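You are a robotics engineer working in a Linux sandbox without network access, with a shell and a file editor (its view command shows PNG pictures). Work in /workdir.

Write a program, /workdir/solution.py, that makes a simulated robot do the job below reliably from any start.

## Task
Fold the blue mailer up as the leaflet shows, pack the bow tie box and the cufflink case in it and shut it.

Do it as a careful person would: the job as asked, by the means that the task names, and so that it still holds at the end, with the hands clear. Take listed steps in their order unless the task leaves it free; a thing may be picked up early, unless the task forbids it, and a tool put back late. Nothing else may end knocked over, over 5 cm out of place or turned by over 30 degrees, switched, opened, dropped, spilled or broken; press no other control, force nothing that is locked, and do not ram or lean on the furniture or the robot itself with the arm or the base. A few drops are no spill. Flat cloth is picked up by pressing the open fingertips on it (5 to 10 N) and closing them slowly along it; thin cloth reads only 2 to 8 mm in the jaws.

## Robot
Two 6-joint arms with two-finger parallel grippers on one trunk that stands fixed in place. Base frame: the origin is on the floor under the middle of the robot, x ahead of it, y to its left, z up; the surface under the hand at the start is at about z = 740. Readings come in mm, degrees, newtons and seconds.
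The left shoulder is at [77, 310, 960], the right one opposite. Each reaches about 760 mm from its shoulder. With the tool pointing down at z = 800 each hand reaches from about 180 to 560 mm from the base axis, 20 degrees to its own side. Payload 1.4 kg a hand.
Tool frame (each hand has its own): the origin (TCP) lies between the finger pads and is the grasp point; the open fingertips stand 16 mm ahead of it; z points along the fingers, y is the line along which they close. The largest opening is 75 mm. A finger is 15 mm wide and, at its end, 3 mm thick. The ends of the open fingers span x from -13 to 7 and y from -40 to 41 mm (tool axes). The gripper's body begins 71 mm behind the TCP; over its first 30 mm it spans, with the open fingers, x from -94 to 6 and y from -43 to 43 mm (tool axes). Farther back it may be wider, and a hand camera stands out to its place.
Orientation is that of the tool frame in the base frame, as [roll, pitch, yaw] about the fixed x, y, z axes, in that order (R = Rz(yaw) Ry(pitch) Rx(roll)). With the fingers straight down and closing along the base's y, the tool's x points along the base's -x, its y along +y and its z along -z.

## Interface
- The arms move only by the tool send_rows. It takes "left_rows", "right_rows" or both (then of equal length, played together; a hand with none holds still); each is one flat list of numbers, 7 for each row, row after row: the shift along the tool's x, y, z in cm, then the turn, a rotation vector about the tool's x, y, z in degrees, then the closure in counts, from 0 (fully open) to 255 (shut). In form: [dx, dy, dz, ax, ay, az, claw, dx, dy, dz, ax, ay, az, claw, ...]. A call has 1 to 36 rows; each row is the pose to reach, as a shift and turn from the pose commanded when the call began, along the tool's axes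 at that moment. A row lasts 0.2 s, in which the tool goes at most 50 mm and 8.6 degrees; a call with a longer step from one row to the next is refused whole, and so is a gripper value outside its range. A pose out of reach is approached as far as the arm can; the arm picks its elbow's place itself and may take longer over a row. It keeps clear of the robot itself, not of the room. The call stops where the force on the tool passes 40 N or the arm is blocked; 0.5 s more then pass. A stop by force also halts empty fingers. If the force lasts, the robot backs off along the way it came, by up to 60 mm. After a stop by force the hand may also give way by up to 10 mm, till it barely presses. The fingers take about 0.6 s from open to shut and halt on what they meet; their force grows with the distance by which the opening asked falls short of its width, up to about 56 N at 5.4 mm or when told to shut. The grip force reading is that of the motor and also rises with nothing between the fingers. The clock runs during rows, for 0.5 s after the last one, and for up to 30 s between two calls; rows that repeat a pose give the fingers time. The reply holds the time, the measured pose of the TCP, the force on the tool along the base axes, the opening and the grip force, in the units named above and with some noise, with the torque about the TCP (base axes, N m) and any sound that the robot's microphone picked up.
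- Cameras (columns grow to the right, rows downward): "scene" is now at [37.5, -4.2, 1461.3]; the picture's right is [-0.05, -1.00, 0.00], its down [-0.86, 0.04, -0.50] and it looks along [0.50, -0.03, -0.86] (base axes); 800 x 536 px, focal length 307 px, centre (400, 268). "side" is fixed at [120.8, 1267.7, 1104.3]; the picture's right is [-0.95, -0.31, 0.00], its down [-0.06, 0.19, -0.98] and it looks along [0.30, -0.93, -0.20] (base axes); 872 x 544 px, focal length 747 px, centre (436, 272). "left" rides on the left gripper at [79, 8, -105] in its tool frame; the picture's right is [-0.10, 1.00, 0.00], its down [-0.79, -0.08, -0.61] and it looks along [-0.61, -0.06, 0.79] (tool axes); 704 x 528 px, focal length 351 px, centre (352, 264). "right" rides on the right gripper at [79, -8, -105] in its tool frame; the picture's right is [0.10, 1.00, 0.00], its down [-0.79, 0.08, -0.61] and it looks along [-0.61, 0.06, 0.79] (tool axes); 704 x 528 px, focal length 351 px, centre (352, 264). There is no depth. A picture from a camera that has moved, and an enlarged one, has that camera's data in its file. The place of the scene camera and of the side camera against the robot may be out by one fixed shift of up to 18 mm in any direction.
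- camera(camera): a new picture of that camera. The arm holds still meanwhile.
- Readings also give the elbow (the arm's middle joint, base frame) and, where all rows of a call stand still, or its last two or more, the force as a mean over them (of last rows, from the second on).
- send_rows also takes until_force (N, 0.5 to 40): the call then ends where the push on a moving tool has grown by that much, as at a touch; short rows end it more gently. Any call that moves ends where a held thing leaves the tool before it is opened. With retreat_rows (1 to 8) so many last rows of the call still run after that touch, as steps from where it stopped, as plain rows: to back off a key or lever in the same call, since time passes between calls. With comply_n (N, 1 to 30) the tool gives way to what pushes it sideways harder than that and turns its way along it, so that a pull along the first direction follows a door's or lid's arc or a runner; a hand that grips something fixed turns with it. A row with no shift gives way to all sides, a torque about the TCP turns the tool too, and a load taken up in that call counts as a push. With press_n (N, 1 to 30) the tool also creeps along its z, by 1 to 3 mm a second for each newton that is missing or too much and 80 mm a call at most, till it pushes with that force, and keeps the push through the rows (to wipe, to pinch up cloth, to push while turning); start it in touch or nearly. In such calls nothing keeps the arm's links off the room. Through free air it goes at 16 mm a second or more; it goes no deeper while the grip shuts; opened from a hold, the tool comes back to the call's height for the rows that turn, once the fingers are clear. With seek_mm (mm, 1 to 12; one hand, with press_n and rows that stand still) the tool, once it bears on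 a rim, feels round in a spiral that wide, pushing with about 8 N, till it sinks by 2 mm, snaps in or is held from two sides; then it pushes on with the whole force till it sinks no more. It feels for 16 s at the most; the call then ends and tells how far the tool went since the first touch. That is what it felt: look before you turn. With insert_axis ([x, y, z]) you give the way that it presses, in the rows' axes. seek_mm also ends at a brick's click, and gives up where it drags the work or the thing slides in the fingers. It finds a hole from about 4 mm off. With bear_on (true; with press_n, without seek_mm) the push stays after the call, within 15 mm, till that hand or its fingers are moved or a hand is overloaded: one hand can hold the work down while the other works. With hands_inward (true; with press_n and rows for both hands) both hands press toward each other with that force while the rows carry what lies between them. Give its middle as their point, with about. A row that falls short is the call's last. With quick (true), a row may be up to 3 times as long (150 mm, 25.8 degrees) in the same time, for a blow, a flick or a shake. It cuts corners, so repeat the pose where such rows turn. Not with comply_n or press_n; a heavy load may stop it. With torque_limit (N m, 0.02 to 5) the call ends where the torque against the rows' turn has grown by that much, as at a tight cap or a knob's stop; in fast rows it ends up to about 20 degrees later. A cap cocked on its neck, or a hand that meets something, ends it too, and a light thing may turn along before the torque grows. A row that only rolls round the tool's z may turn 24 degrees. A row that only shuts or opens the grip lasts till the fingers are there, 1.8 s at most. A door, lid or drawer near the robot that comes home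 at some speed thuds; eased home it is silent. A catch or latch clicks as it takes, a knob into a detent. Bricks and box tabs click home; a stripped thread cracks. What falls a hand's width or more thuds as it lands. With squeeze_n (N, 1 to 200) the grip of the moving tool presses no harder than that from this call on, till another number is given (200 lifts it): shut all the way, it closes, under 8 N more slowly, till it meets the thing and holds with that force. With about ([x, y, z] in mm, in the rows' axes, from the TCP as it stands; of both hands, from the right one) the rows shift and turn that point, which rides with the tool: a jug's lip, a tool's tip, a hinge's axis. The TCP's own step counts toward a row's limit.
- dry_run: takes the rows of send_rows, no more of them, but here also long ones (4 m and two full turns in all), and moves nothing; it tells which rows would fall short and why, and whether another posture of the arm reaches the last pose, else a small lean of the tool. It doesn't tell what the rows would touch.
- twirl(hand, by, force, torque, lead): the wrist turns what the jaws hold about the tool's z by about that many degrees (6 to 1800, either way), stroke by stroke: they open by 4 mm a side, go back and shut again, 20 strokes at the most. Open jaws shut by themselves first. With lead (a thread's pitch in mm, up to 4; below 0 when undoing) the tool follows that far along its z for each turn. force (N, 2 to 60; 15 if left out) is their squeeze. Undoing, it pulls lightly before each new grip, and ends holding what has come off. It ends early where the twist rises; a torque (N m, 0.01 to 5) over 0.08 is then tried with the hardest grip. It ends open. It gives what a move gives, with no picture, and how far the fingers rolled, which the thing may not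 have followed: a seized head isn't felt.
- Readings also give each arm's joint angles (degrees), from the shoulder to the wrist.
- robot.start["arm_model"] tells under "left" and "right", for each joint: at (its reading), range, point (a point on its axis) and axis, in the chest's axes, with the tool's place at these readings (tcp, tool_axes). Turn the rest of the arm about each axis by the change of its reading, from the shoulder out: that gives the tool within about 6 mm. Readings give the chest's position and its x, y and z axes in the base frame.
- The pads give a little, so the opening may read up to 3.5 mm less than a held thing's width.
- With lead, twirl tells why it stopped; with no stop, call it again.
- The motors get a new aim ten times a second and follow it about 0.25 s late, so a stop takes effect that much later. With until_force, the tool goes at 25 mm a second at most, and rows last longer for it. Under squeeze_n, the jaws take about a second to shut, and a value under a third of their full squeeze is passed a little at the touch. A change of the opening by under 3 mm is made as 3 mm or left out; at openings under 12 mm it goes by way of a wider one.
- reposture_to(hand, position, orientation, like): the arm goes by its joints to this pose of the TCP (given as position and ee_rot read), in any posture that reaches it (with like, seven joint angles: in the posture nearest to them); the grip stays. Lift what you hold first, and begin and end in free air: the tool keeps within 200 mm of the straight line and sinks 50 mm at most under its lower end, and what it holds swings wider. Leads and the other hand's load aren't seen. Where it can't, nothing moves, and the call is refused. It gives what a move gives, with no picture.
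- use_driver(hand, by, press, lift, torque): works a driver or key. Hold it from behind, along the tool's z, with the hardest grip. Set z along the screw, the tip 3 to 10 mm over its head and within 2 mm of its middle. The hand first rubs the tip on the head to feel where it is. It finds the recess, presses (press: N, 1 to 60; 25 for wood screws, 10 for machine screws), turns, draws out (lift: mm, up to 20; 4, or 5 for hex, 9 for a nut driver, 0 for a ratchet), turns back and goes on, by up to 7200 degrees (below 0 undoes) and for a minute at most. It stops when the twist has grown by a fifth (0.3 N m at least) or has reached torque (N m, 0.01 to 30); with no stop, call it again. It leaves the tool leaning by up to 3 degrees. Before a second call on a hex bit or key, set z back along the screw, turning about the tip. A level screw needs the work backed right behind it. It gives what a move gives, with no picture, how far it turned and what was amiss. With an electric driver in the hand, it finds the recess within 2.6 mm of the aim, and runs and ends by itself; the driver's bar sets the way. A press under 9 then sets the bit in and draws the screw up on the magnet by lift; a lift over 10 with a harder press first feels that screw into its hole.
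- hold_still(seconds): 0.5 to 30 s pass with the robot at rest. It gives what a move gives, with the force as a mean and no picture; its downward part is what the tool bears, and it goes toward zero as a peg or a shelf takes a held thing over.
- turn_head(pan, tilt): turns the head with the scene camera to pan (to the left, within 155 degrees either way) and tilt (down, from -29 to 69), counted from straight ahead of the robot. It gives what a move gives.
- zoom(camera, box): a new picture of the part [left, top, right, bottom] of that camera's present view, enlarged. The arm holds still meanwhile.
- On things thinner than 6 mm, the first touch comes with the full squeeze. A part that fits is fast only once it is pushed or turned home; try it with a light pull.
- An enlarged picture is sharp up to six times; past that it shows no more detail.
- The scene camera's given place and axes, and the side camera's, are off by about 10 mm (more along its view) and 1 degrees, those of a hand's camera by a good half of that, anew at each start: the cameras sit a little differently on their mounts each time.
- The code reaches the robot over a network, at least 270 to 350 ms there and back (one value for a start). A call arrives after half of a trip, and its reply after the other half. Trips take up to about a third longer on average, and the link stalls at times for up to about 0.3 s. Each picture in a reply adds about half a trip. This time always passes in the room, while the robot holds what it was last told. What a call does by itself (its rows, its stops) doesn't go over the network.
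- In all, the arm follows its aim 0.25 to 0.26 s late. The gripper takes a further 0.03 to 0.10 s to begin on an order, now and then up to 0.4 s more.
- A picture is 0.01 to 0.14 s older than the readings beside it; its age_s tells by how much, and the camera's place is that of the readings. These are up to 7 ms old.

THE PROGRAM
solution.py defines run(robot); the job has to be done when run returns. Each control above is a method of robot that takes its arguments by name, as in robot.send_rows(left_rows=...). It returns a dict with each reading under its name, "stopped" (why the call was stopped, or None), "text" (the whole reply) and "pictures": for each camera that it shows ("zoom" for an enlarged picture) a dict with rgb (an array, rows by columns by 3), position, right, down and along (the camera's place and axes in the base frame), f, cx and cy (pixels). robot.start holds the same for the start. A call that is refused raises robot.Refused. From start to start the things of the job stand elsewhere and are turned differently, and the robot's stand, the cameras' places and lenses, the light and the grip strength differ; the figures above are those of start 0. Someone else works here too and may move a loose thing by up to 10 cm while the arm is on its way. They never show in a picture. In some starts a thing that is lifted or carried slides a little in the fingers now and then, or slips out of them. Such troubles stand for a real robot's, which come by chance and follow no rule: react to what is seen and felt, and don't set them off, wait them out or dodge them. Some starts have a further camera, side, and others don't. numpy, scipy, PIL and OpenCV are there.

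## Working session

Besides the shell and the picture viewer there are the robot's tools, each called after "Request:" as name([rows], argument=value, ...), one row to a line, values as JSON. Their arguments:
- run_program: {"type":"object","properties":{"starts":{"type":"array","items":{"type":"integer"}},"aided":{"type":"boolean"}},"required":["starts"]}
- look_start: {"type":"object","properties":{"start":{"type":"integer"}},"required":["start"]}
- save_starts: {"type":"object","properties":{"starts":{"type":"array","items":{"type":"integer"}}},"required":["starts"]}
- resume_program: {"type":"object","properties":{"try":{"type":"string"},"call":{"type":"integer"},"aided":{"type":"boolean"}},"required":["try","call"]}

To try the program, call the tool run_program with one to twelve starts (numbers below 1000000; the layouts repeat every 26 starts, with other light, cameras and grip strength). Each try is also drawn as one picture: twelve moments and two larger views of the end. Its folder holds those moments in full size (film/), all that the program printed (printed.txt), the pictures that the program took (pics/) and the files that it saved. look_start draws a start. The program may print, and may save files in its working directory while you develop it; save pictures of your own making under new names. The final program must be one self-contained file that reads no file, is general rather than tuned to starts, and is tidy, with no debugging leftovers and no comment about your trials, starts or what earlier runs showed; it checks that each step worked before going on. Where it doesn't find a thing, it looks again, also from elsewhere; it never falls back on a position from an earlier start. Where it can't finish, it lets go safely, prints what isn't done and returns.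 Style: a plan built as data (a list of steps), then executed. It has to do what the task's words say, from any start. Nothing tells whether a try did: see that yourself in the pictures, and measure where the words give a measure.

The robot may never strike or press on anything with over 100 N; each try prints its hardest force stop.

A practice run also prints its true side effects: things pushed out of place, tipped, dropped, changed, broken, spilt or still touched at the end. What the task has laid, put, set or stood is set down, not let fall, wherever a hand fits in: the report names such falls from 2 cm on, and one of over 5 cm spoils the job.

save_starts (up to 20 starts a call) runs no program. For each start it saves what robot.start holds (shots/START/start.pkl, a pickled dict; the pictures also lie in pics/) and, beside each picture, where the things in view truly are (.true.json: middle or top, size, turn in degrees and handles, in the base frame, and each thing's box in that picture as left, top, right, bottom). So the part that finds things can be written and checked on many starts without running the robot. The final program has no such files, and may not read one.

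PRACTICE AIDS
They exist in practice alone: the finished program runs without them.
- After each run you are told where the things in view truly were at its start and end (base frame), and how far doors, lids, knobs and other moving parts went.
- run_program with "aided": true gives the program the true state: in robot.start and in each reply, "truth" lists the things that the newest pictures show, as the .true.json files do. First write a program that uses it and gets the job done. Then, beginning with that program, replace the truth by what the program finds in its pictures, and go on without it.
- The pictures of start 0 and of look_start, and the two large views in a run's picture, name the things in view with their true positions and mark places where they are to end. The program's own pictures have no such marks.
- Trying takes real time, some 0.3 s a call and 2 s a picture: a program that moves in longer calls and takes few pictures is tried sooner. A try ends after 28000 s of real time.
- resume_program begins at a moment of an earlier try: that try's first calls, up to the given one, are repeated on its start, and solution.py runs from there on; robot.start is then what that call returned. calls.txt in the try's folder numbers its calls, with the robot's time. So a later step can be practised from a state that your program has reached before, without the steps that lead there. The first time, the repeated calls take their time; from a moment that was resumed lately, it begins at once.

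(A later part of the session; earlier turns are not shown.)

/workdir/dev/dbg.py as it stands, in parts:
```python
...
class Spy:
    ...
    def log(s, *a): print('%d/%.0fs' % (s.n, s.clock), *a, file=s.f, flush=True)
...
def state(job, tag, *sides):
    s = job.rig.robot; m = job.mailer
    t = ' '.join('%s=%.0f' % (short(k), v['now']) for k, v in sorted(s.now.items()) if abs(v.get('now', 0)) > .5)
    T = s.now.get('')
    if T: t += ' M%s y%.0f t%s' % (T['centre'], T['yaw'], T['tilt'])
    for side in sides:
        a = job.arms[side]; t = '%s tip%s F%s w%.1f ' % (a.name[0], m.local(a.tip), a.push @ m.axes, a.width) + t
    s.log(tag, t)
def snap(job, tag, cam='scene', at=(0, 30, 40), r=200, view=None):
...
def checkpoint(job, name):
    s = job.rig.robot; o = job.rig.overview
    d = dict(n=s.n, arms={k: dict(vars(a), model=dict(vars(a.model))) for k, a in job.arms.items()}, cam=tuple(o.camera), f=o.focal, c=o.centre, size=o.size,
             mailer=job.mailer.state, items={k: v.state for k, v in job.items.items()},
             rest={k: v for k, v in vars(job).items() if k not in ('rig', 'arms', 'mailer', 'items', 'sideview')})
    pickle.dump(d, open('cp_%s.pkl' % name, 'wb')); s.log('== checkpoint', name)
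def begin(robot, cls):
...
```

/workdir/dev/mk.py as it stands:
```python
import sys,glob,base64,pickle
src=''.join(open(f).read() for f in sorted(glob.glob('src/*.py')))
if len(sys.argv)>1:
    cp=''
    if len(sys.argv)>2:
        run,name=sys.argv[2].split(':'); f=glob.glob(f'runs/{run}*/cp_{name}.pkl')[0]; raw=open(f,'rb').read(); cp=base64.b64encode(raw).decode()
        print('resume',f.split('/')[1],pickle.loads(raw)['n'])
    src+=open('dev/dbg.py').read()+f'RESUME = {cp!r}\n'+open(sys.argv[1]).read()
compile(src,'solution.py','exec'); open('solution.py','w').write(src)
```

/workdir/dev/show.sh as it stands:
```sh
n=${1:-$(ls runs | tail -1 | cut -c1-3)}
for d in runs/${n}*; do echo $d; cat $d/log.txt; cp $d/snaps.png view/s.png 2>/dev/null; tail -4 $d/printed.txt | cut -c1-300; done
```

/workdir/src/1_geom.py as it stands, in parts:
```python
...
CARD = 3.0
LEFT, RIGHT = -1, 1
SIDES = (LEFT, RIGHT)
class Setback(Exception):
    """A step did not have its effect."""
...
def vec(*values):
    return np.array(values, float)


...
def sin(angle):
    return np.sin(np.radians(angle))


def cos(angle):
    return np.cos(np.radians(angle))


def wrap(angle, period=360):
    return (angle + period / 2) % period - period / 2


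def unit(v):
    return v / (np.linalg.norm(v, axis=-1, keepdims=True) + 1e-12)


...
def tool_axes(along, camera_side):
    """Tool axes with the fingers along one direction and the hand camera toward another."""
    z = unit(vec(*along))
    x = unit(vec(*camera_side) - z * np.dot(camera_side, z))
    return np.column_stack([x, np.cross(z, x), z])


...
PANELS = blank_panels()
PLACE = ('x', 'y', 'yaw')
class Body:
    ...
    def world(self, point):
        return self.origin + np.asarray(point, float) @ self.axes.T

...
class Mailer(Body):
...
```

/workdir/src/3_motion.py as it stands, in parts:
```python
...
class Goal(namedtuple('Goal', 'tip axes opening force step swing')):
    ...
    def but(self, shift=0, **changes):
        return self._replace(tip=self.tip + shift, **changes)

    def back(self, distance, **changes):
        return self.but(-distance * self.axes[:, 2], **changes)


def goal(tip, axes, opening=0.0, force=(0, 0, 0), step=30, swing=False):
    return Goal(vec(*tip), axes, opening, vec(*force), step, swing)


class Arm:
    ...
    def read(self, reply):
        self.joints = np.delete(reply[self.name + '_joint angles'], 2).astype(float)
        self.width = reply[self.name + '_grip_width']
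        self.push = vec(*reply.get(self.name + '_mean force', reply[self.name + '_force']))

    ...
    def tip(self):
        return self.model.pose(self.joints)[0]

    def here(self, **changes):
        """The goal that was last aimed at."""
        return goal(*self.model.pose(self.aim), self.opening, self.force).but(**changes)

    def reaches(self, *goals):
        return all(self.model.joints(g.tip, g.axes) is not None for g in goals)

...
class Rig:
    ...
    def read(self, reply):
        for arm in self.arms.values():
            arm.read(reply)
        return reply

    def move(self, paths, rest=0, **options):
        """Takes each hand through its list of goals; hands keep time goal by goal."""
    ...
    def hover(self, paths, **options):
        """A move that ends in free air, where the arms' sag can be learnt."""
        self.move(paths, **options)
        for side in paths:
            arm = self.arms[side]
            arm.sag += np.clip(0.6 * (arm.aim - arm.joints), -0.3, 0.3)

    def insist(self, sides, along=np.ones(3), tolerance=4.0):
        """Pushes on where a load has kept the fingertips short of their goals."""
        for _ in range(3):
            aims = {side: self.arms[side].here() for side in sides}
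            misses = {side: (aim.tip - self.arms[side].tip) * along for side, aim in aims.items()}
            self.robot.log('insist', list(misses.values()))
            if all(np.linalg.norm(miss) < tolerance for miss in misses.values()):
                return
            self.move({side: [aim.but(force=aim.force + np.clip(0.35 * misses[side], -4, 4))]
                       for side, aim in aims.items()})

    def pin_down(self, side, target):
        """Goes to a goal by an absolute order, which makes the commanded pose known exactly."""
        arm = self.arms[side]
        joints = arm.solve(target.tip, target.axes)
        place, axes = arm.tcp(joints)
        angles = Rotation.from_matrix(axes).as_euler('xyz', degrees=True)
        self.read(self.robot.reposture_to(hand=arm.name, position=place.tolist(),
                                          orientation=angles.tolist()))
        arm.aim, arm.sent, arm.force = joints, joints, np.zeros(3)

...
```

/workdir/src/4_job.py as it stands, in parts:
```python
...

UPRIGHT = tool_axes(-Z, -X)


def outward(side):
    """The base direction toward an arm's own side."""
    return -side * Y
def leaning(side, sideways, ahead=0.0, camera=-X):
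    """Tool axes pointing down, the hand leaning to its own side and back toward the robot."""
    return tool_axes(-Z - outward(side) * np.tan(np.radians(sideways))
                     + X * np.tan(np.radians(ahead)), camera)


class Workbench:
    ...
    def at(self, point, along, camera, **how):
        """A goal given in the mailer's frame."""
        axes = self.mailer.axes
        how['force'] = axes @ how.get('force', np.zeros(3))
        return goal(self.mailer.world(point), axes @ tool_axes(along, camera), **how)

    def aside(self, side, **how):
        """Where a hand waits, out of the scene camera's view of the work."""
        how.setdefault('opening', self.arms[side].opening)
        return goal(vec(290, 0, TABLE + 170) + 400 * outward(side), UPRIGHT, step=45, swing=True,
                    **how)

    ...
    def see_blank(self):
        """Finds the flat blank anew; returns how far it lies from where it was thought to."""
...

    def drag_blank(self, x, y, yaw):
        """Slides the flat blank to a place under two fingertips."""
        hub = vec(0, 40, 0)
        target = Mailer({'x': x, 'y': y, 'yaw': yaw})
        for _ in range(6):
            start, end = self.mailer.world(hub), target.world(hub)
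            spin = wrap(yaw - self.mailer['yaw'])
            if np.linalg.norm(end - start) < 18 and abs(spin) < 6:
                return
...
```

Request:
run_program(starts=[4,1], aided=true)

```text
start 4: the program ran to its end; ended at 139 s after 74 calls; force stops 0; side effects: none; picture: runs/017_start4/film.png
truly, at the start (base frame, mm): blue mailer middle [447.0, 2.0, 741.0], turned 38.0 degrees; bow tie box middle [533.0, 450.0, 749.0], turned 56.0 degrees; blue mailer inside top [444.0, 5.0, 743.0], turned 38.0 degrees; cufflink case middle [506.0, -296.0, 751.0], turned 116.0 degrees; blue mailer tuck flap middle [282.0, 217.0, 741.0], turned to -0.0 degrees (shut 90.0, open 0.0); blue mailer right lid wing middle [423.0, 216.0, 741.0], turned to 0.0 degrees (shut 90.0, open 0.0); blue mailer left front ear middle [406.0, -144.0, 741.0], turned to -0.0 degrees (shut 90.0, open 0.0); blue mailer left inner wall middle [284.0, -123.0, 741.0], turned to -0.0 degrees (shut 90.0, open 0.0); blue mailer lid middle [335.0, 148.0, 741.0], turned to -0.0 degrees (shut 90.0, open 0.0)
truly, at the end (base frame, mm): blue mailer middle [408.0, -108.0, 742.0], turned 6.0 degrees; bow tie box middle [533.0, 450.0, 749.0], turned 56.0 degrees; blue mailer inside top [407.0, -104.0, 743.0], turned 6.0 degrees; cufflink case middle [506.0, -296.0, 751.0], turned 116.0 degrees; blue mailer left front ear middle [297.0, -212.0, 742.0], turned to 0.0 degrees (shut 90.0, open 0.0); blue mailer front wall middle [418.0, -200.0, 742.0], turned to 0.0 degrees (shut 90.0, open 0.0); blue mailer tuck flap middle [378.0, 161.0, 742.0], turned to 0.0 degrees (shut 90.0, open 0.0); blue mailer left outer wall middle [277.0, -123.0, 742.0], turned to 0.0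 degrees (shut 90.0, open 0.0); blue mailer left wall top middle [240.0, -127.0, 742.0], turned to -0.0 degrees (shut 90.0, open 0.0); blue mailer left inner wall middle [204.0, -131.0, 742.0], turned to -0.0 degrees (shut 90.0, open 0.0); blue mailer left lid wing middle [277.0, 62.0, 742.0], turned to 0.0 degrees (shut 90.0, open 0.0); blue mailer lid middle [388.0, 74.0, 742.0], turned to 0.0 degrees (shut 90.0, open 0.0); blue mailer right front ear middle [538.0, -186.0, 742.0], turned to 0.0 degrees (shut 90.0, open 0.0); blue mailer right lid wing middle [499.0, 87.0, 742.0], turned to 0.0 degrees (shut 90.0, open 0.0); blue mailer left back ear middle [277.0, -31.0, 742.0], turned to 0.0 degrees (shut 90.0, open 0.0); blue mailer right outer wall middle [539.0, -94.0, 742.0], turned to 0.0 degrees (shut 90.0, open 0.0)
truly, parts that move: blue mailer tuck flap turns from 90 (shut) to 0 (open) degrees: -0 at the start, -0 to -0 on the way, 0 at the end; blue mailer right lid wing turns from 90 (shut) to 0 (open) degrees: 0 at the start, 0 to 0 on the way, 0 at the end; blue mailer left front ear turns from 90 (shut) to 0 (open) degrees: -0 at the start, -0 to -0 on the way, 0 at the end; blue mailer left inner wall turns from 90 (shut) to 0 (open) degrees: -0 at the start, -0 to -0 on the way, -0 at the end; blue mailer lid turns from 90 (shut) to 0 (open) degrees: -0 at the start, -0 to -0 on the way, 0 at the end; blue mailer left wall top turns from 90 (shut) to 0 (open) degrees: -0 at the start, -0 to -0 on the way, -0 at the end; blue mailer right back ear turns from 90 (shut) to 0 (open) degrees: 0 at the start, 0 to 0 on the way, 0 at the end; blue mailer back wall turns from 90 (shut) to 0 (open) degrees: -0 at the start, -0 to -0 on the way, -0 at the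 end

start 1: the program ran to its end; ended at 68 s after 42 calls; force stops 0; side effects: none; picture: runs/017_start1/film.png
truly, at the start (base frame, mm): blue mailer middle [417.0, -130.0, 741.0], turned -12.0 degrees; bow tie box middle [495.0, 308.0, 749.0], turned -13.0 degrees; blue mailer inside top [417.0, -126.0, 743.0], turned -12.0 degrees; cufflink case middle [450.0, -498.0, 751.0], turned -16.0 degrees; blue mailer left front ear middle [279.0, -194.0, 741.0], turned to -0.0 degrees (shut 90.0, open 0.0); blue mailer front wall middle [398.0, -220.0, 741.0], turned to 0.0 degrees (shut 90.0, open 0.0); blue mailer left outer wall middle [287.0, -103.0, 741.0], turned to -0.0 degrees (shut 90.0, open 0.0); blue mailer left wall top middle [251.0, -95.0, 741.0], turned to -0.0 degrees (shut 90.0, open 0.0); blue mailer left inner wall middle [216.0, -88.0, 741.0], turned to -0.0 degrees (shut 90.0, open 0.0); blue mailer right front ear middle [517.0, -243.0, 741.0], turned to -0.0 degrees (shut 90.0, open 0.0); blue mailer left back ear middle [316.0, -16.0, 741.0], turned to 0.0 degrees (shut 90.0, open 0.0); blue mailer back wall middle [435.0, -39.0, 741.0], turned to -0.0 degrees (shut 90.0, open 0.0); blue mailer right outer wall middle [546.0, -156.0, 741.0], turned to -0.0 degrees (shut 90.0, open 0.0); blue mailer right wall top middle [582.0, -164.0, 741.0], turned to 0.0 degrees (shut 90.0, open 0.0); blue mailer right back ear middle [554.0, -65.0, 741.0], turned to 0.0 degrees (shut 90.0, open 0.0); blue mailer right inner wall middle [617.0, -171.0, 741.0], turned to 0.0 degrees (shut 90.0, open 0.0)
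truly, at the end (base frame, mm): blue mailer middle [388.0, -106.0, 742.0], turned -5.0 degrees; bow tie box middle [495.0, 308.0, 749.0], turned -13.0 degrees; blue mailer inside top [389.0, -102.0, 743.0], turned -5.0 degrees; cufflink case middle [450.0, -498.0, 751.0], turned -16.0 degrees; blue mailer left front ear middle [260.0, -186.0, 742.0], turned to 0.0 degrees (shut 90.0, open 0.0); blue mailer front wall middle [380.0, -198.0, 742.0], turned to 0.0 degrees (shut 90.0, open 0.0); blue mailer tuck flap middle [411.0, 164.0, 742.0], turned to 0.0 degrees (shut 90.0, open 0.0); blue mailer right front ear middle [501.0, -207.0, 742.0], turned to 0.0 degrees (shut 90.0, open 0.0); blue mailer left lid wing middle [292.0, 87.0, 742.0], turned to 0.0 degrees (shut 90.0, open 0.0); blue mailer left outer wall middle [257.0, -95.0, 742.0], turned to 0.0 degrees (shut 90.0, open 0.0); blue mailer left wall top middle [220.0, -92.0, 742.0], turned to -0.0 degrees (shut 90.0, open 0.0); blue mailer left inner wall middle [184.0, -89.0, 742.0], turned to -0.0 degrees (shut 90.0, open 0.0); blue mailer lid middle [404.0, 77.0, 742.0], turned to 0.0 degrees (shut 90.0, open 0.0); blue mailer right outer wall middle [520.0, -117.0, 742.0], turned to 0.0 degrees (shut 90.0, open 0.0); blue mailer right wall top middle [556.0, -120.0, 742.0], turned to -0.0 degrees (shut 90.0, open 0.0); blue mailer left back ear middle [275.0, -5.0, 742.0], turned to 0.0 degrees (shut 90.0, open 0.0)
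truly, parts that move: blue mailer left front ear turns from 90 (shut) to 0 (open) degrees: -0 at the start, -0 to -0 on the way, 0 at the end; blue mailer front wall turns from 90 (shut) to 0 (open) degrees: 0 at the start, 0 to 0 on the way, 0 at the end; blue mailer left outer wall turns from 90 (shut) to 0 (open) degrees: -0 at the start, -0 to -0 on the way, 0 at the end; blue mailer left wall top turns from 90 (shut) to 0 (open) degrees: -0 at the start, -0 to -0 on the way, -0 at the end; blue mailer left inner wall turns from 90 (shut) to 0 (open) degrees: -0 at the start, -0 to -0 on the way, -0 at the end; blue mailer right front ear turns from 90 (shut) to 0 (open) degrees: -0 at the start, -0 to -0 on the way, 0 at the end; blue mailer left back ear turns from 90 (shut) to 0 (open) degrees: 0 at the start, 0 to 0 on the way, 0 at the end; blue mailer back wall turns from 90 (shut) to 0 (open) degrees: -0 at the start, -0 to -0 on the way, -0 at the end
```

```bash
cd /workdir && sh dev/show.sh
```

```text
runs/017_start1
5/4s 204.0 {'x': np.float64(424.8821906140026), 'y': np.float64(-122.54598034323543), 'yaw': np.float64(-11.932352371639453)}
20/29s [ 0.6 -0.4  1.   2.3  1.3 -1.2] [22.9  6.2  0.4] [-1.9  3.  -1.3  0.  -0.1 -0.1] sag [ 1.2 -1.1 -1.7  0.1  0.1  0.5]
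35/52s [-1.  -0.   1.6  0.2 -1.2 -4.7] [16.3 11.7  5.7] [ 0.6 -3.3  0.3 -0.3 -0.6 -0.3] sag [ 1.   2.9 -0.5 -1.9 -1.5  0.1]
35/52s == checkpoint cal
36/59s insist [array([-2.8, -0.6, -0. ]), array([ 3.5, -4.5, -0. ])]
37/60s insist [array([-1.8, -0.4, -0. ]), array([ 3. , -3.6, -0. ])]
38/61s insist [array([-2.4, -0.3, -0. ]), array([ 3. , -2.7, -0. ])]
41/66s blank off 35 [396.9 -98.8  -5.1]  M[388.0, -106.0, 742.0] y-5 t0
42/66s == checkpoint A
runs/017_start4
5/4s 298.0 {'x': np.float64(446.4330819230291), 'y': np.float64(13.197106081722094), 'yaw': np.float64(37.660295633787406)}
20/28s [-0.7 -0.2  0.8 -0.5 -1.2  2.2] [-0.2 12.   2.7] [-10.9   0.8   9.5  -0.1  -0.6  -0.4] sag [ 2.3 -1.5 -1.2 -1.1  0.1  2.8]
35/53s [ 0.   0.3  0.8 -2.7  0.5 -5.3] [-8.9 16.2  5.8] [-0.5 -4.9 -0.6 -0.5 -0.6 -0.4] sag [ 1.  -1.1 -5.6 -1.2 -0.6 -0.6]
35/53s == checkpoint cal
36/62s insist [array([-2.1, 14. , -0. ]), array([-5.6, -1.4, -0. ])]
37/63s insist [array([-3.2, 12.9, -0. ]), array([-3.4, -0.5, -0. ])]
38/64s insist [array([-4. , 10.5, -0. ]), array([-2.3, -0.3, -0. ])]
43/69s blank off 91 [412.1 -79.   16.6]  M[412.0, -90.0, 742.0] y16 t0
44/76s insist [array([-7.2,  6. , -0. ]), array([-6.5,  0.4, -0. ])]
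45/77s insist [array([-12.5,   6.7,  -0. ]), array([-5.2, -0.8, -0. ])]
46/78s insist [array([-9.8,  7.1, -0. ]), array([-0.5, -0. , -0. ])]
49/84s blank off 50 [407.7 -95.2   9.1]  M[407.0, -106.0, 742.0] y9 t0
50/90s insist [array([-8.8, -0.4, -0. ]), array([-2.5, -1.6, -0. ])]
51/91s insist [array([-8.2,  1.1, -0. ]), array([-2.7, -1.2, -0. ])]
52/92s insist [array([-6.2,  2.4, -0. ]), array([-2.8, -1. , -0. ])]
55/97s blank off 44 [407.5 -96.4   7.9]  M[407.0, -107.0, 742.0] y8 t0
56/104s insist [array([-7.5, -0.2, -0. ]), array([-1.8, -1.5, -0. ])]
57/104s insist [array([-8.5,  0.8, -0. ]), array([-1.2, -1.4, -0. ])]
58/106s insist [array([-7.3,  2.2, -0. ]), array([-1.2, -1.4, -0. ])]
61/111s blank off 39 [407.8 -97.    7.1]  M[408.0, -108.0, 742.0] y7 t0
62/117s insist [array([-8. , -0.3, -0. ]), array([-0.1, -0.7, -0. ])]
63/118s insist [array([-7.8,  0.8, -0. ]), array([-0.6, -0.5, -0. ])]
64/119s insist [array([-6.5,  1.6, -0. ]), array([-0.1, -0.1, -0. ])]
67/125s blank off 37 [407.9 -97.    6.8]  M[408.0, -108.0, 742.0] y7 t0
68/131s insist [array([-5.5, -0.1, -0. ]), array([-0.9, -0.6, -0. ])]
69/132s insist [array([-8.1,  0.9, -0. ]), array([-1.5, -0.3, -0. ])]
70/133s insist [array([-7.1,  1.5, -0. ]), array([-1.5, -0.6, -0. ])]
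73/138s blank off 35 [408.1 -97.2   6.4]  M[408.0, -108.0, 742.0] y6 t0
73/138s the blank does not follow the fingers
74/138s == checkpoint A
```

```bash
cd /workdir && python3 - <<'E'
s=open('src/4_job.py').read()
a=s.index("    def drag_blank")
s=s[:a]+'''    def drag_stroke(self, spots, end, spin):
        """Both fingertips' paths for sliding the blank's hub to `end` while turning it."""
        def pose(share):
            body = self.mailer.but({'yaw': self.mailer['yaw'] + spin * share})
            hub = self.mailer.world(HUB) * (1 - share) + end * share
            return body.but(zip('xy', hub - body.axes @ HUB))

        paths = {}
        for side, spot in zip(SIDES, sorted(spots, key=lambda p: -pose(0.5).world(p)[1])):
            tips = [pose(k / 8).world(spot) for k in range(10)]
            on = [goal(a, leaning(side, 22, 15), force=5 * unit(b - a) - 6 * Z, step=15)
                  for a, b in zip(tips, tips[1:])]
            first, last = (g.but(force=np.zeros(3), step=30) for g in (on[0], on[-1]))
            paths[side] = [first.but(50 * Z, step=45, swing=True), first.but(10 * Z),
                           first.but(step=8), first.but(force=-6 * Z), *on, on[-1],
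                           last.but(force=-4 * Z), last.but(5 * Z, step=8), last.but(50 * Z)]
        feasible = all(self.arms[side].reaches(*path)
                       and min(g.tip[0] for g in path) > max(self.edge + 25, 250)
                       for side, path in paths.items())
        apart = min(a.tip[1] - b.tip[1] for a, b in zip(paths[LEFT], paths[RIGHT]))
        return (apart if feasible else 0), paths, pose(1)

    def drag_blank(self, x, y, yaw):
        """Slides the flat blank to a place under two fingertips, stroke by stroke."""
        end = Mailer({'x': x, 'y': y, 'yaw': yaw}).world(HUB)
        for _ in range(7):
            spin = wrap(yaw - self.mailer['yaw'])
            if np.linalg.norm(end - self.mailer.world(HUB)) < 20 and abs(spin) < 7:
                return
            for limit in (75, 55, 35, 15, 0):
                stroke = np.clip(1.1 * spin, -limit, limit)
                apart, paths, result = max((self.drag_stroke(spots, end, stroke)
                                            for spots in DRAG_SPOTS), key=lambda s: s[0])
                if apart > 150:
                    break
            else:
                raise Setback('the blank cannot be reached with both hands')
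            self.rig.hover({side: path + [self.aside(side, opening=0)]
                            for side, path in paths.items()})
            self.mailer = result
            self.see_blank()
        raise Setback('the blank does not follow the fingers')

    def hold_down(self, side, spot, along, camera, force=20):
        """The way to pressing the card down with shut fingers, and the way back."""
        on = self.at((*spot, CARD), along, camera, step=8)
        return ([on.but(70 * Z, step=45, swing=True), on.but(12 * Z, step=30), on,
                 on.but(force=-force * Z)],
                [on, on.but(70 * Z, step=30)])

    def scoop_path(self, hinge, out, length, camera, tilt, opening, top, push=8):
        """Lifts a flap that lies flat by pressing a fingertip against its edge."""
        along = -out * sin(tilt) - Z * cos(tilt)
        to_middle = (Z * sin(tilt) - out * cos(tilt)) * opening / 2

        def edge(angle, gap=0.0, height=0.0, inward=0.0, upward=0.0, step=8):
            radial = out * cos(angle) + Z * sin(angle)
            tangent = Z * cos(angle) - out * sin(angle)
            return self.at(hinge + (length + gap) * radial + height * Z + to_middle, along, camera,
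                           opening=opening, force=upward * tangent - inward * radial, step=step)

        approach = [edge(0, 14, 60, step=45).but(swing=True), edge(0, 12, 12, step=30),
                    edge(0, 12), edge(0, 10, upward=-3), edge(0, 0, inward=3, upward=-3),
                    edge(0, inward=push, upward=-2), edge(0, inward=push, upward=-2)]
        lift = [edge(angle, inward=push, upward=2.5) for angle in np.arange(0, top + 1, 5.0)]
        leave = [edge(top), edge(top, 20, step=20)]
        return approach, lift, leave
'''
s=s.replace("UPRIGHT = tool_axes(-Z, -X)\n","""UPRIGHT = tool_axes(-Z, -X)
HUB = vec(0, 50, 0)
DRAG_SPOTS = [(vec(*a, CARD), vec(*b, CARD)) for a, b in (
    ((-140, 0), (140, 0)), ((0, -90), (0, 190)), ((-118, -90), (118, 90)), ((118, -90), (-118, 90)))]
""")
open('src/4_job.py','w').write(s)
s=open('src/3_motion.py').read()
a=s.index("    def insist"); b=s.index("    def pin_down"); s=s[:a]+s[b:]
open('src/3_motion.py','w').write(s)
E
cat > dev/x.py <<'E'
def run(robot):
    j=begin(robot,Workbench); log=j.rig.robot.log
    see=j.see_blank
    def sb():
        r=see(); state(j,'blank off %.0f %s'%(r,vec(*[j.mailer[k] for k in PLACE]))); return r
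    j.see_blank=sb
    lid=j.lid_side=LEFT
    try: j.drag_blank(np.clip(j.edge+110,390,450),100*lid,90+90*lid)
    except Setback as e: log(e)
    del j.see_blank
    snap(j,'A',r=400); checkpoint(j,'A')
    snap(j,'t',at=(0,270,0),r=120)
    down,up=j.hold_down(RIGHT,(0,165),(0.2,.6,-1),-X)
    j.rig.move({RIGHT:down}); state(j,'hold',RIGHT)
    for i,(tilt,op) in enumerate([(20,75),(10,75),(30,75),(15,0),(20,0),(25,0),(10,0),(30,0)]):
        a,l,e=j.scoop_path(vec(0,240.6,1.5),Y,61,-X,tilt,op,10)
        if i: a[0]=a[0].but(-30*Z,swing=False)
        j.rig.move({LEFT:a}); state(j,'push %d %d'%(tilt,op),LEFT)
        j.rig.move({LEFT:l}); state(j,'   lift',LEFT)
        j.rig.move({LEFT:e})
E
python3 dev/mk.py dev/x.py 017_start4:cal
```

```text
resume 017_start4 35
```

Request:
resume_program(try="017_start4", call=35, aided=true)

```text
start 4: the program ran to its end; ended at 129 s after 33 calls; force stops 0; side effects: gift mailer lid is still touched; picture: runs/018_start4/film.png
truly, at the start (base frame, mm): blue mailer middle [447.0, 2.0, 741.0], turned 38.0 degrees; bow tie box middle [533.0, 450.0, 749.0], turned 56.0 degrees; blue mailer inside top [444.0, 5.0, 743.0], turned 38.0 degrees; cufflink case middle [506.0, -296.0, 751.0], turned 116.0 degrees; blue mailer tuck flap middle [282.0, 217.0, 741.0], turned to -0.0 degrees (shut 90.0, open 0.0); blue mailer right lid wing middle [423.0, 216.0, 741.0], turned to 0.0 degrees (shut 90.0, open 0.0); blue mailer left front ear middle [406.0, -144.0, 741.0], turned to -0.0 degrees (shut 90.0, open 0.0); blue mailer left inner wall middle [284.0, -123.0, 741.0], turned to -0.0 degrees (shut 90.0, open 0.0); blue mailer lid middle [335.0, 148.0, 741.0], turned to -0.0 degrees (shut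 90.0, open 0.0)
truly, at the end (base frame, mm): blue mailer middle [411.0, -105.0, 742.0], turned 3.0 degrees; bow tie box middle [533.0, 450.0, 749.0], turned 56.0 degrees; blue mailer inside top [411.0, -101.0, 743.0], turned 3.0 degrees; cufflink case middle [506.0, -296.0, 751.0], turned 116.0 degrees; blue mailer lid middle [400.0, 78.0, 741.0], turned to 0.0 degrees (shut 90.0, open 0.0); blue mailer tuck flap middle [395.0, 165.0, 741.0], turned to 0.0 degrees (shut 90.0, open 0.0); blue mailer back wall middle [406.0, -13.0, 741.0], turned to -0.0 degrees (shut 90.0, open 0.0); blue mailer left lid wing middle [288.0, 71.0, 742.0], turned to 0.1 degrees (shut 90.0, open 0.0); blue mailer right lid wing middle [512.0, 85.0, 742.0], turned to 0.1 degrees (shut 90.0, open 0.0); blue mailer left back ear middle [285.0, -22.0, 742.0], turned to 0.1 degrees (shut 90.0, open 0.0); blue mailer right back ear middle [527.0, -7.0, 742.0], turned to 0.0 degrees (shut 90.0, open 0.0); blue mailer left outer wall middle [279.0, -113.0, 741.0], turned to -0.0 degrees (shut 90.0, open 0.0); blue mailer right outer wall middle [543.0, -98.0, 742.0], turned to -0.0 degrees (shut 90.0, open 0.0); blue mailer left wall top middle [242.0, -115.0, 741.0], turned to -0.0 degrees (shut 90.0, open 0.0); blue mailer right wall top middle [580.0, -96.0, 742.0], turned to -0.0 degrees (shut 90.0, open 0.0); blue mailer front wall middle [416.0, -198.0, 742.0], turned to 0.0 degrees (shut 90.0, open 0.0)
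truly, parts that move: blue mailer tuck flap turns from 90 (shut) to 0 (open) degrees: -0 at the start, -0 to 8 on the way, 0 at the end; blue mailer right lid wing turns from 90 (shut) to 0 (open) degrees: 0 at the start, 0 to 0.1 on the way, 0.1 at the end; blue mailer left front ear turns from 90 (shut) to 0 (open) degrees: -0 at the start, -0 to -0 on the way, 0 at the end; blue mailer left inner wall turns from 90 (shut) to 0 (open) degrees: -0 at the start, -0 to -0 on the way, 0 at the end; blue mailer lid turns from 90 (shut) to 0 (open) degrees: -0 at the start, -0 to -0 on the way, 0 at the end; blue mailer left wall top turns from 90 (shut) to 0 (open) degrees: -0 at the start, -0 to -0 on the way, -0 at the end; blue mailer right back ear turns from 90 (shut) to 0 (open) degrees: 0 at the start, 0 to 0 on the way, 0 at the end; blue mailer back wall turns from 90 (shut) to 0 (open) degrees: -0 at the start, -0 to -0 on the way, -0 at the end
```

```bash
cd /workdir && sh dev/show.sh
```

```text
runs/018_start4
38/65s blank off 64 [414.4 -86.    7.8]  M[414.0, -97.0, 742.0] y8 t0
41/75s blank off 24 [411.2 -94.5   3.5]  M[411.0, -106.0, 742.0] y3 t0
42/75s == checkpoint A
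44/81s hold r tip[ -2.  163.6   1.5] F[-0.6 -4.7 22.6] w0.0  M[411.0, -105.0, 741.0] y3 t0
45/85s push 20 75 l tip[ -0.9 264.5  14.4] F[-3.   7.2  3. ] w75.0  M[411.0, -105.0, 742.0] y3 t0
46/87s    lift l tip[  0.4 264.   22.8] F[ 1.   6.9 -4.5] w75.0 tf=7 M[411.0, -105.0, 742.0] y3 t0
48/91s push 10 75 l tip[ -0.5 262.7   7.5] F[-0.   6.2  1.4] w75.0  M[411.0, -105.0, 742.0] y3 t0
49/92s    lift l tip[ -0.4 262.5  16. ] F[-0.2  6.7 -5. ] w75.0 tf=8 M[411.0, -105.0, 742.0] y3 t0
51/97s push 30 75 l tip[ -3.5 267.6  21. ] F[-1.1  6.3  5.3] w75.0  M[411.0, -105.0, 742.0] y3 t0
52/98s    lift l tip[ -2.3 247.2  39.3] F[ 0.4  1.6 -2.4] w75.0  M[411.0, -105.0, 742.0] y3 t0
54/103s push 15 0 l tip[  0.2 302.2   1.6] F[-3.4  8.7  4.7] w0.0  M[411.0, -105.0, 742.0] y3 t0
55/104s    lift l tip[  1.1 301.5   9.2] F[-5.   7.2 -1.4] w0.0 tf=7 M[411.0, -105.0, 742.0] y3 t0
57/108s push 20 0 l tip[ -1.2 302.2   1.7] F[-3.7  8.3  4.4] w0.0  M[411.0, -105.0, 742.0] y3 t0
58/110s    lift l tip[ -2.3 277.1  17.9] F[-0.2 -0.2 -1.2] w0.0 tf=1 M[411.0, -105.0, 742.0] y3 t0
60/114s push 25 0 l tip[ -0.7 301.7   2.1] F[-0.7  9.3  5.8] w0.0  M[411.0, -105.0, 742.0] y3 t0
61/115s    lift l tip[ -2.3 278.3  17.7] F[-1.5 -0.  -1.2] w0.0 tf=1 M[411.0, -105.0, 742.0] y3 t0
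63/120s push 10 0 l tip[ -0.4 302.2   1.2] F[-4.1  8.5  1.8] w0.0 tf=1 M[411.0, -105.0, 742.0] y3 t0
64/121s    lift l tip[  0.1 301.4   9.8] F[ 1.6  6.1 -4.6] w0.0 tf=8 M[411.0, -105.0, 742.0] y3 t0
66/126s push 30 0 l tip[ -4.  301.7   2.1] F[-0.3  9.5  5.5] w0.0  M[411.0, -105.0, 742.0] y3 t0
67/127s    lift l tip[ -7.8 280.1  16.4] F[-2.9 -0.5 -1.5] w0.0  M[411.0, -105.0, 742.0] y3 t0
```

```bash
cd /workdir
python3 - <<'E'
s=open('src/4_job.py').read()
a=s.index("    def hold_down")
s=s[:a]+'''    def hold_down(self, side, spot, along, camera, force=20):
        """The way to pressing the card down with shut fingers, and the way back."""
        on = self.at((*spot, CARD), along, camera, step=8)
        return ([on.but(90 * Z, step=45, swing=True), on.but(12 * Z, step=30), on,
                 on.but(force=-force * Z)],
                [on, on.but(90 * Z, step=30)])

    def arc(self, panel, camera):
        """A maker of goals in polar terms about a flap's crease, angle 0 being flat."""
        hinge, out = PANELS[panel].hinge, PANELS[panel].outward

        def on_arc(radius, angle, tilt, opening=0.0, shift=0.0, inward=0.0, upward=0.0, step=20):
            radial, tangent = out * cos(angle) + Z * sin(angle), Z * cos(angle) - out * sin(angle)
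            pad_to_middle = (Z * sin(tilt) - out * cos(tilt)) * opening / 2
            return self.at(hinge + radius * radial + pad_to_middle + shift,
                           -out * sin(tilt) - Z * cos(tilt), camera, opening=opening,
                           force=upward * tangent - inward * radial, step=step)

        return on_arc

    def scoop(self, panel, length, camera, top, shift=0.0, pushes=(8, 8)):
        """Bends up a flap that lies flat, by the friction of a finger pad against its edge.

        Returns the way to a hover beside the edge, and the stroke itself.
        """
        arc = self.arc(panel, camera)

        def edge(angle, gap=0.0, height=0.0, step=8, **force):
            return arc(length + gap, angle, 10, 45, shift + height * Z, step=step, **force)

        approach = [edge(0, 12, 70, step=45).but(swing=True), edge(0, 10, 12, step=30)]
        stroke = [edge(0, 10), edge(0, 8, upward=-3), edge(0, inward=3, upward=-3),
                  *[edge(0, inward=pushes[0], upward=-2)] * 2,
                  *(edge(angle, inward=np.interp(angle, (5, 20), pushes), upward=2.5)
                    for angle in np.arange(0, top + 1, 5.0)),
                  edge(top, inward=3, upward=2.5), edge(top, 12)]
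        return approach, stroke
'''
open('src/4_job.py','w').write(s)
E
cat > dev/x.py <<'E'
def run(robot):
    j=begin(robot,Workbench); log=j.rig.robot.log; mv=j.rig.move
    lid=j.lid_side; fr=-lid; near=lid*X
    snap(j,'0',at=(0,-40,0),r=200)
    down,up=j.hold_down(lid,(25,15),-Z-0.6*Y-0.2*near,near)
    a,st=j.scoop('front',67,near,45,shift=25*X)
    j.rig.hover({lid:down[:2],fr:a}); mv({lid:down[2:]}); mv({fr:st}); state(j,'scooped',fr,lid)
    arc=j.arc('front',near); sh=25*X
    mv({fr:[arc(92,25,30,shift=sh),arc(80,3,45,shift=sh),arc(58,3,45,shift=sh,step=10)]}); state(j,'under',fr)
    mv({fr:[arc(54,t,45,shift=sh,upward=2.5,step=12) for t in range(10,91,10)]}); state(j,'90',fr)
    mv({fr:[arc(60,50,45,shift=sh),arc(110,50,45,shift=sh)],lid:up}); state(j,'rest',fr)
    down,up=j.hold_down(fr,(0,170),-Z+0.6*Y-0.2*near,near)
    a,st=j.scoop('tuck',61,near,40)
    mv({fr:[j.arms[fr].here().but(70*Z)],lid:a[:1]})
    j.rig.hover({fr:[down[0].but(30*Z),down[1]],lid:a}); mv({fr:down[2:]})
    snap(j,'tuck',at=(0,150,0),r=200)
    mv({lid:st}); state(j,'scooped',lid,fr)
    down,up2=j.hold_down(fr,(0,-15),-Z+0.55*Y-0.2*near,near,12)
    arc=j.arc('tuck',near)
    mv({fr:up+[down[0].but(swing=False)]+down[1:],lid:[arc(90,25,30),arc(80,2,50)]}); state(j,'held',lid,fr)
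    mv({lid:[arc(52,2,50,step=10)]}); state(j,'under',lid)
    snap(j,'under','side',at=(0,150,40))
    arc=j.arc('back',near)
    for lo,hi in ((5,45),(50,100)):
        mv({lid:[arc(np.interp(t,(0,30),(230,222)),t,50,upward=.7,step=25) for t in range(lo,hi+1,5)]}); state(j,'raise %d'%hi,lid)
    snap(j,'100','side',at=(0,50,100))
    mv({lid:[arc(170,92,50),arc(55,85,50)]}); state(j,'down',lid)
    mv({lid:[arc(55,t,50,upward=2.5,step=10) for t in (95,105,115)]},rest=1); state(j,'115',lid)
    snap(j,'115','side',at=(0,50,100))
    mv({lid:[arc(60,70,50),arc(130,50,50)]}); state(j,'rest',lid)
    j.rig.hover({fr:up2+[j.aside(fr)],lid:[j.aside(lid)]})
    snap(j,'A done',r=260); state(j,'end'); checkpoint(j,'walls')
E
python3 dev/mk.py dev/x.py 018:A
```

```text
resume 018_start4 42
```

Request:
resume_program(try="018_start4", call=42, aided=true)

```text
start 4: the program ran to its end; ended at 133 s after 25 calls; force stops 0; side effects: none; picture: runs/019_start4/film.png
truly, at the start (base frame, mm): blue mailer middle [447.0, 2.0, 741.0], turned 38.0 degrees; bow tie box middle [533.0, 450.0, 749.0], turned 56.0 degrees; blue mailer inside top [444.0, 5.0, 743.0], turned 38.0 degrees; cufflink case middle [506.0, -296.0, 751.0], turned 116.0 degrees; blue mailer tuck flap middle [282.0, 217.0, 741.0], turned to -0.0 degrees (shut 90.0, open 0.0); blue mailer right lid wing middle [423.0, 216.0, 741.0], turned to 0.0 degrees (shut 90.0, open 0.0); blue mailer left front ear middle [406.0, -144.0, 741.0], turned to -0.0 degrees (shut 90.0, open 0.0); blue mailer left inner wall middle [284.0, -123.0, 741.0], turned to -0.0 degrees (shut 90.0, open 0.0); blue mailer lid middle [335.0, 148.0, 741.0], turned to -0.0 degrees (shut 90.0, open 0.0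)
truly, at the end (base frame, mm): blue mailer middle [412.0, -105.0, 741.0], turned 3.0 degrees; bow tie box middle [533.0, 450.0, 749.0], turned 56.0 degrees; blue mailer inside top [412.0, -101.0, 743.0], turned 3.0 degrees; cufflink case middle [506.0, -295.0, 751.0], turned 116.0 degrees; blue mailer left front ear middle [296.0, -203.0, 742.0], turned to 0.0 degrees (shut 90.0, open 0.0); blue mailer tuck flap middle [396.0, 165.0, 742.0], turned to -0.0 degrees (shut 90.0, open 0.0); blue mailer front wall middle [417.0, -197.0, 742.0], turned to 0.9 degrees (shut 90.0, open 0.0); blue mailer left outer wall middle [280.0, -113.0, 742.0], turned to 0.0 degrees (shut 90.0, open 0.0); blue mailer left wall top middle [243.0, -115.0, 742.0], turned to -0.0 degrees (shut 90.0, open 0.0); blue mailer left inner wall middle [207.0, -117.0, 742.0], turned to -0.0 degrees (shut 90.0, open 0.0); blue mailer left lid wing middle [289.0, 72.0, 742.0], turned to 0.1 degrees (shut 90.0, open 0.0); blue mailer lid middle [401.0, 78.0, 742.0], turned to 0.0 degrees (shut 90.0, open 0.0); blue mailer right front ear middle [538.0, -189.0, 742.0], turned to 0.0 degrees (shut 90.0, open 0.0); blue mailer right lid wing middle [513.0, 85.0, 742.0], turned to 0.1 degrees (shut 90.0, open 0.0); blue mailer left back ear middle [285.0, -21.0, 742.0], turned to 0.1 degrees (shut 90.0, open 0.0); blue mailer right outer wall middle [544.0, -97.0, 742.0], turned to 0.0 degrees (shut 90.0, open 0.0)
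truly, parts that move: blue mailer tuck flap turns from 90 (shut) to 0 (open) degrees: -0 at the start, -0 to -0 on the way, -0 at the end; blue mailer right lid wing turns from 90 (shut) to 0 (open) degrees: 0 at the start, 0 to 0.1 on the way, 0.1 at the end; blue mailer left front ear turns from 90 (shut) to 0 (open) degrees: -0 at the start, -0 to -0 on the way, 0 at the end; blue mailer left inner wall turns from 90 (shut) to 0 (open) degrees: -0 at the start, -0 to -0 on the way, -0 at the end; blue mailer lid turns from 90 (shut) to 0 (open) degrees: -0 at the start, -0 to -0 on the way, 0 at the end; blue mailer left wall top turns from 90 (shut) to 0 (open) degrees: -0 at the start, -0 to -0 on the way, -0 at the end; blue mailer right back ear turns from 90 (shut) to 0 (open) degrees: 0 at the start, 0 to 0 on the way, 0 at the end; blue mailer left lid wing turns from 90 (shut) to 0 (open) degrees: -0 at the start, -0 to 0.1 on the way, 0.1 at the end
```

```bash
cd /workdir && sh dev/show.sh
```

```text
runs/019_start4
46/87s scooped l tip[16.9 15.3  0.9] F[ 0.4  3.7 22.8] w0.0 r tip[ 25.1 -91.1  59.9] F[ 3.2  1.5 -3.7] w45.3  M[411.0, -106.0, 741.0] y3 t0
47/90s under r tip[  26.6 -126.4    5.7] F[ 7.6 -7.5 -2. ] w0.0  M[411.0, -106.0, 741.0] y3 t0
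48/92s 90 r tip[ 21.9 -50.9  56.1] F[ 8.3 -1.7 -1.7] w0.0 fw=1 M[411.0, -106.0, 741.0] y3 t0
49/95s rest r tip[  24.5 -128.8   83.8] F[ 0.5  0.6 -1.7] w0.0 fw=1 M[411.0, -106.0, 741.0] y3 t0
54/107s scooped r tip[ -4.4 168.1   0.8] F[-0.  -3.9 22.1] w0.0 l tip[  1.7 273.   50.1] F[ 4.9 -1.8 -2.8] w45.6 fw=1 M[412.0, -106.0, 742.0] y3 t0
55/112s held r tip[ -0.2 -18.3   4.6] F[ 0.1 -3.1 13. ] w0.0 l tip[  1.2 321.6   4. ] F[-2.9 -1.2  2.6] w0.0 fw=1 M[412.0, -105.0, 741.0] y3 t0
56/113s under l tip[  3.3 302.3   3.8] F[3.3 8.5 0.9] w0.0 fw=1 M[412.0, -105.0, 741.0] y3 t0
59/117s raise 45 l tip[  0.5 213.5 157.5] F[-0.3  0.2 -1.1] w0.0 fw=1 M[412.0, -105.0, 741.0] y3 t0
60/120s raise 100 l tip[ -1.1  19.2 219.4] F[-6.2  4.3 -1.7] w0.0 fw=1 M[412.0, -105.0, 741.0] y3 t0
62/123s down l tip[ 1.  64.7 56.1] F[ 0.5 -0.6  2.7] w0.0 fw=1 M[412.0, -105.0, 741.0] y3 t0
63/125s 115 l tip[-2.7 31.3 51. ] F[-2.8  3.2  1.2] w0.0 fw=1 M[412.0, -105.0, 741.0] y3 t0
65/128s rest l tip[  1.5 141.4  99.8] F[ 4.6 -2.2 -2.1] w0.0 fw=1 M[412.0, -105.0, 741.0] y3 t0
67/133s end fw=1 M[412.0, -105.0, 741.0] y3 t0
67/133s == checkpoint walls
```

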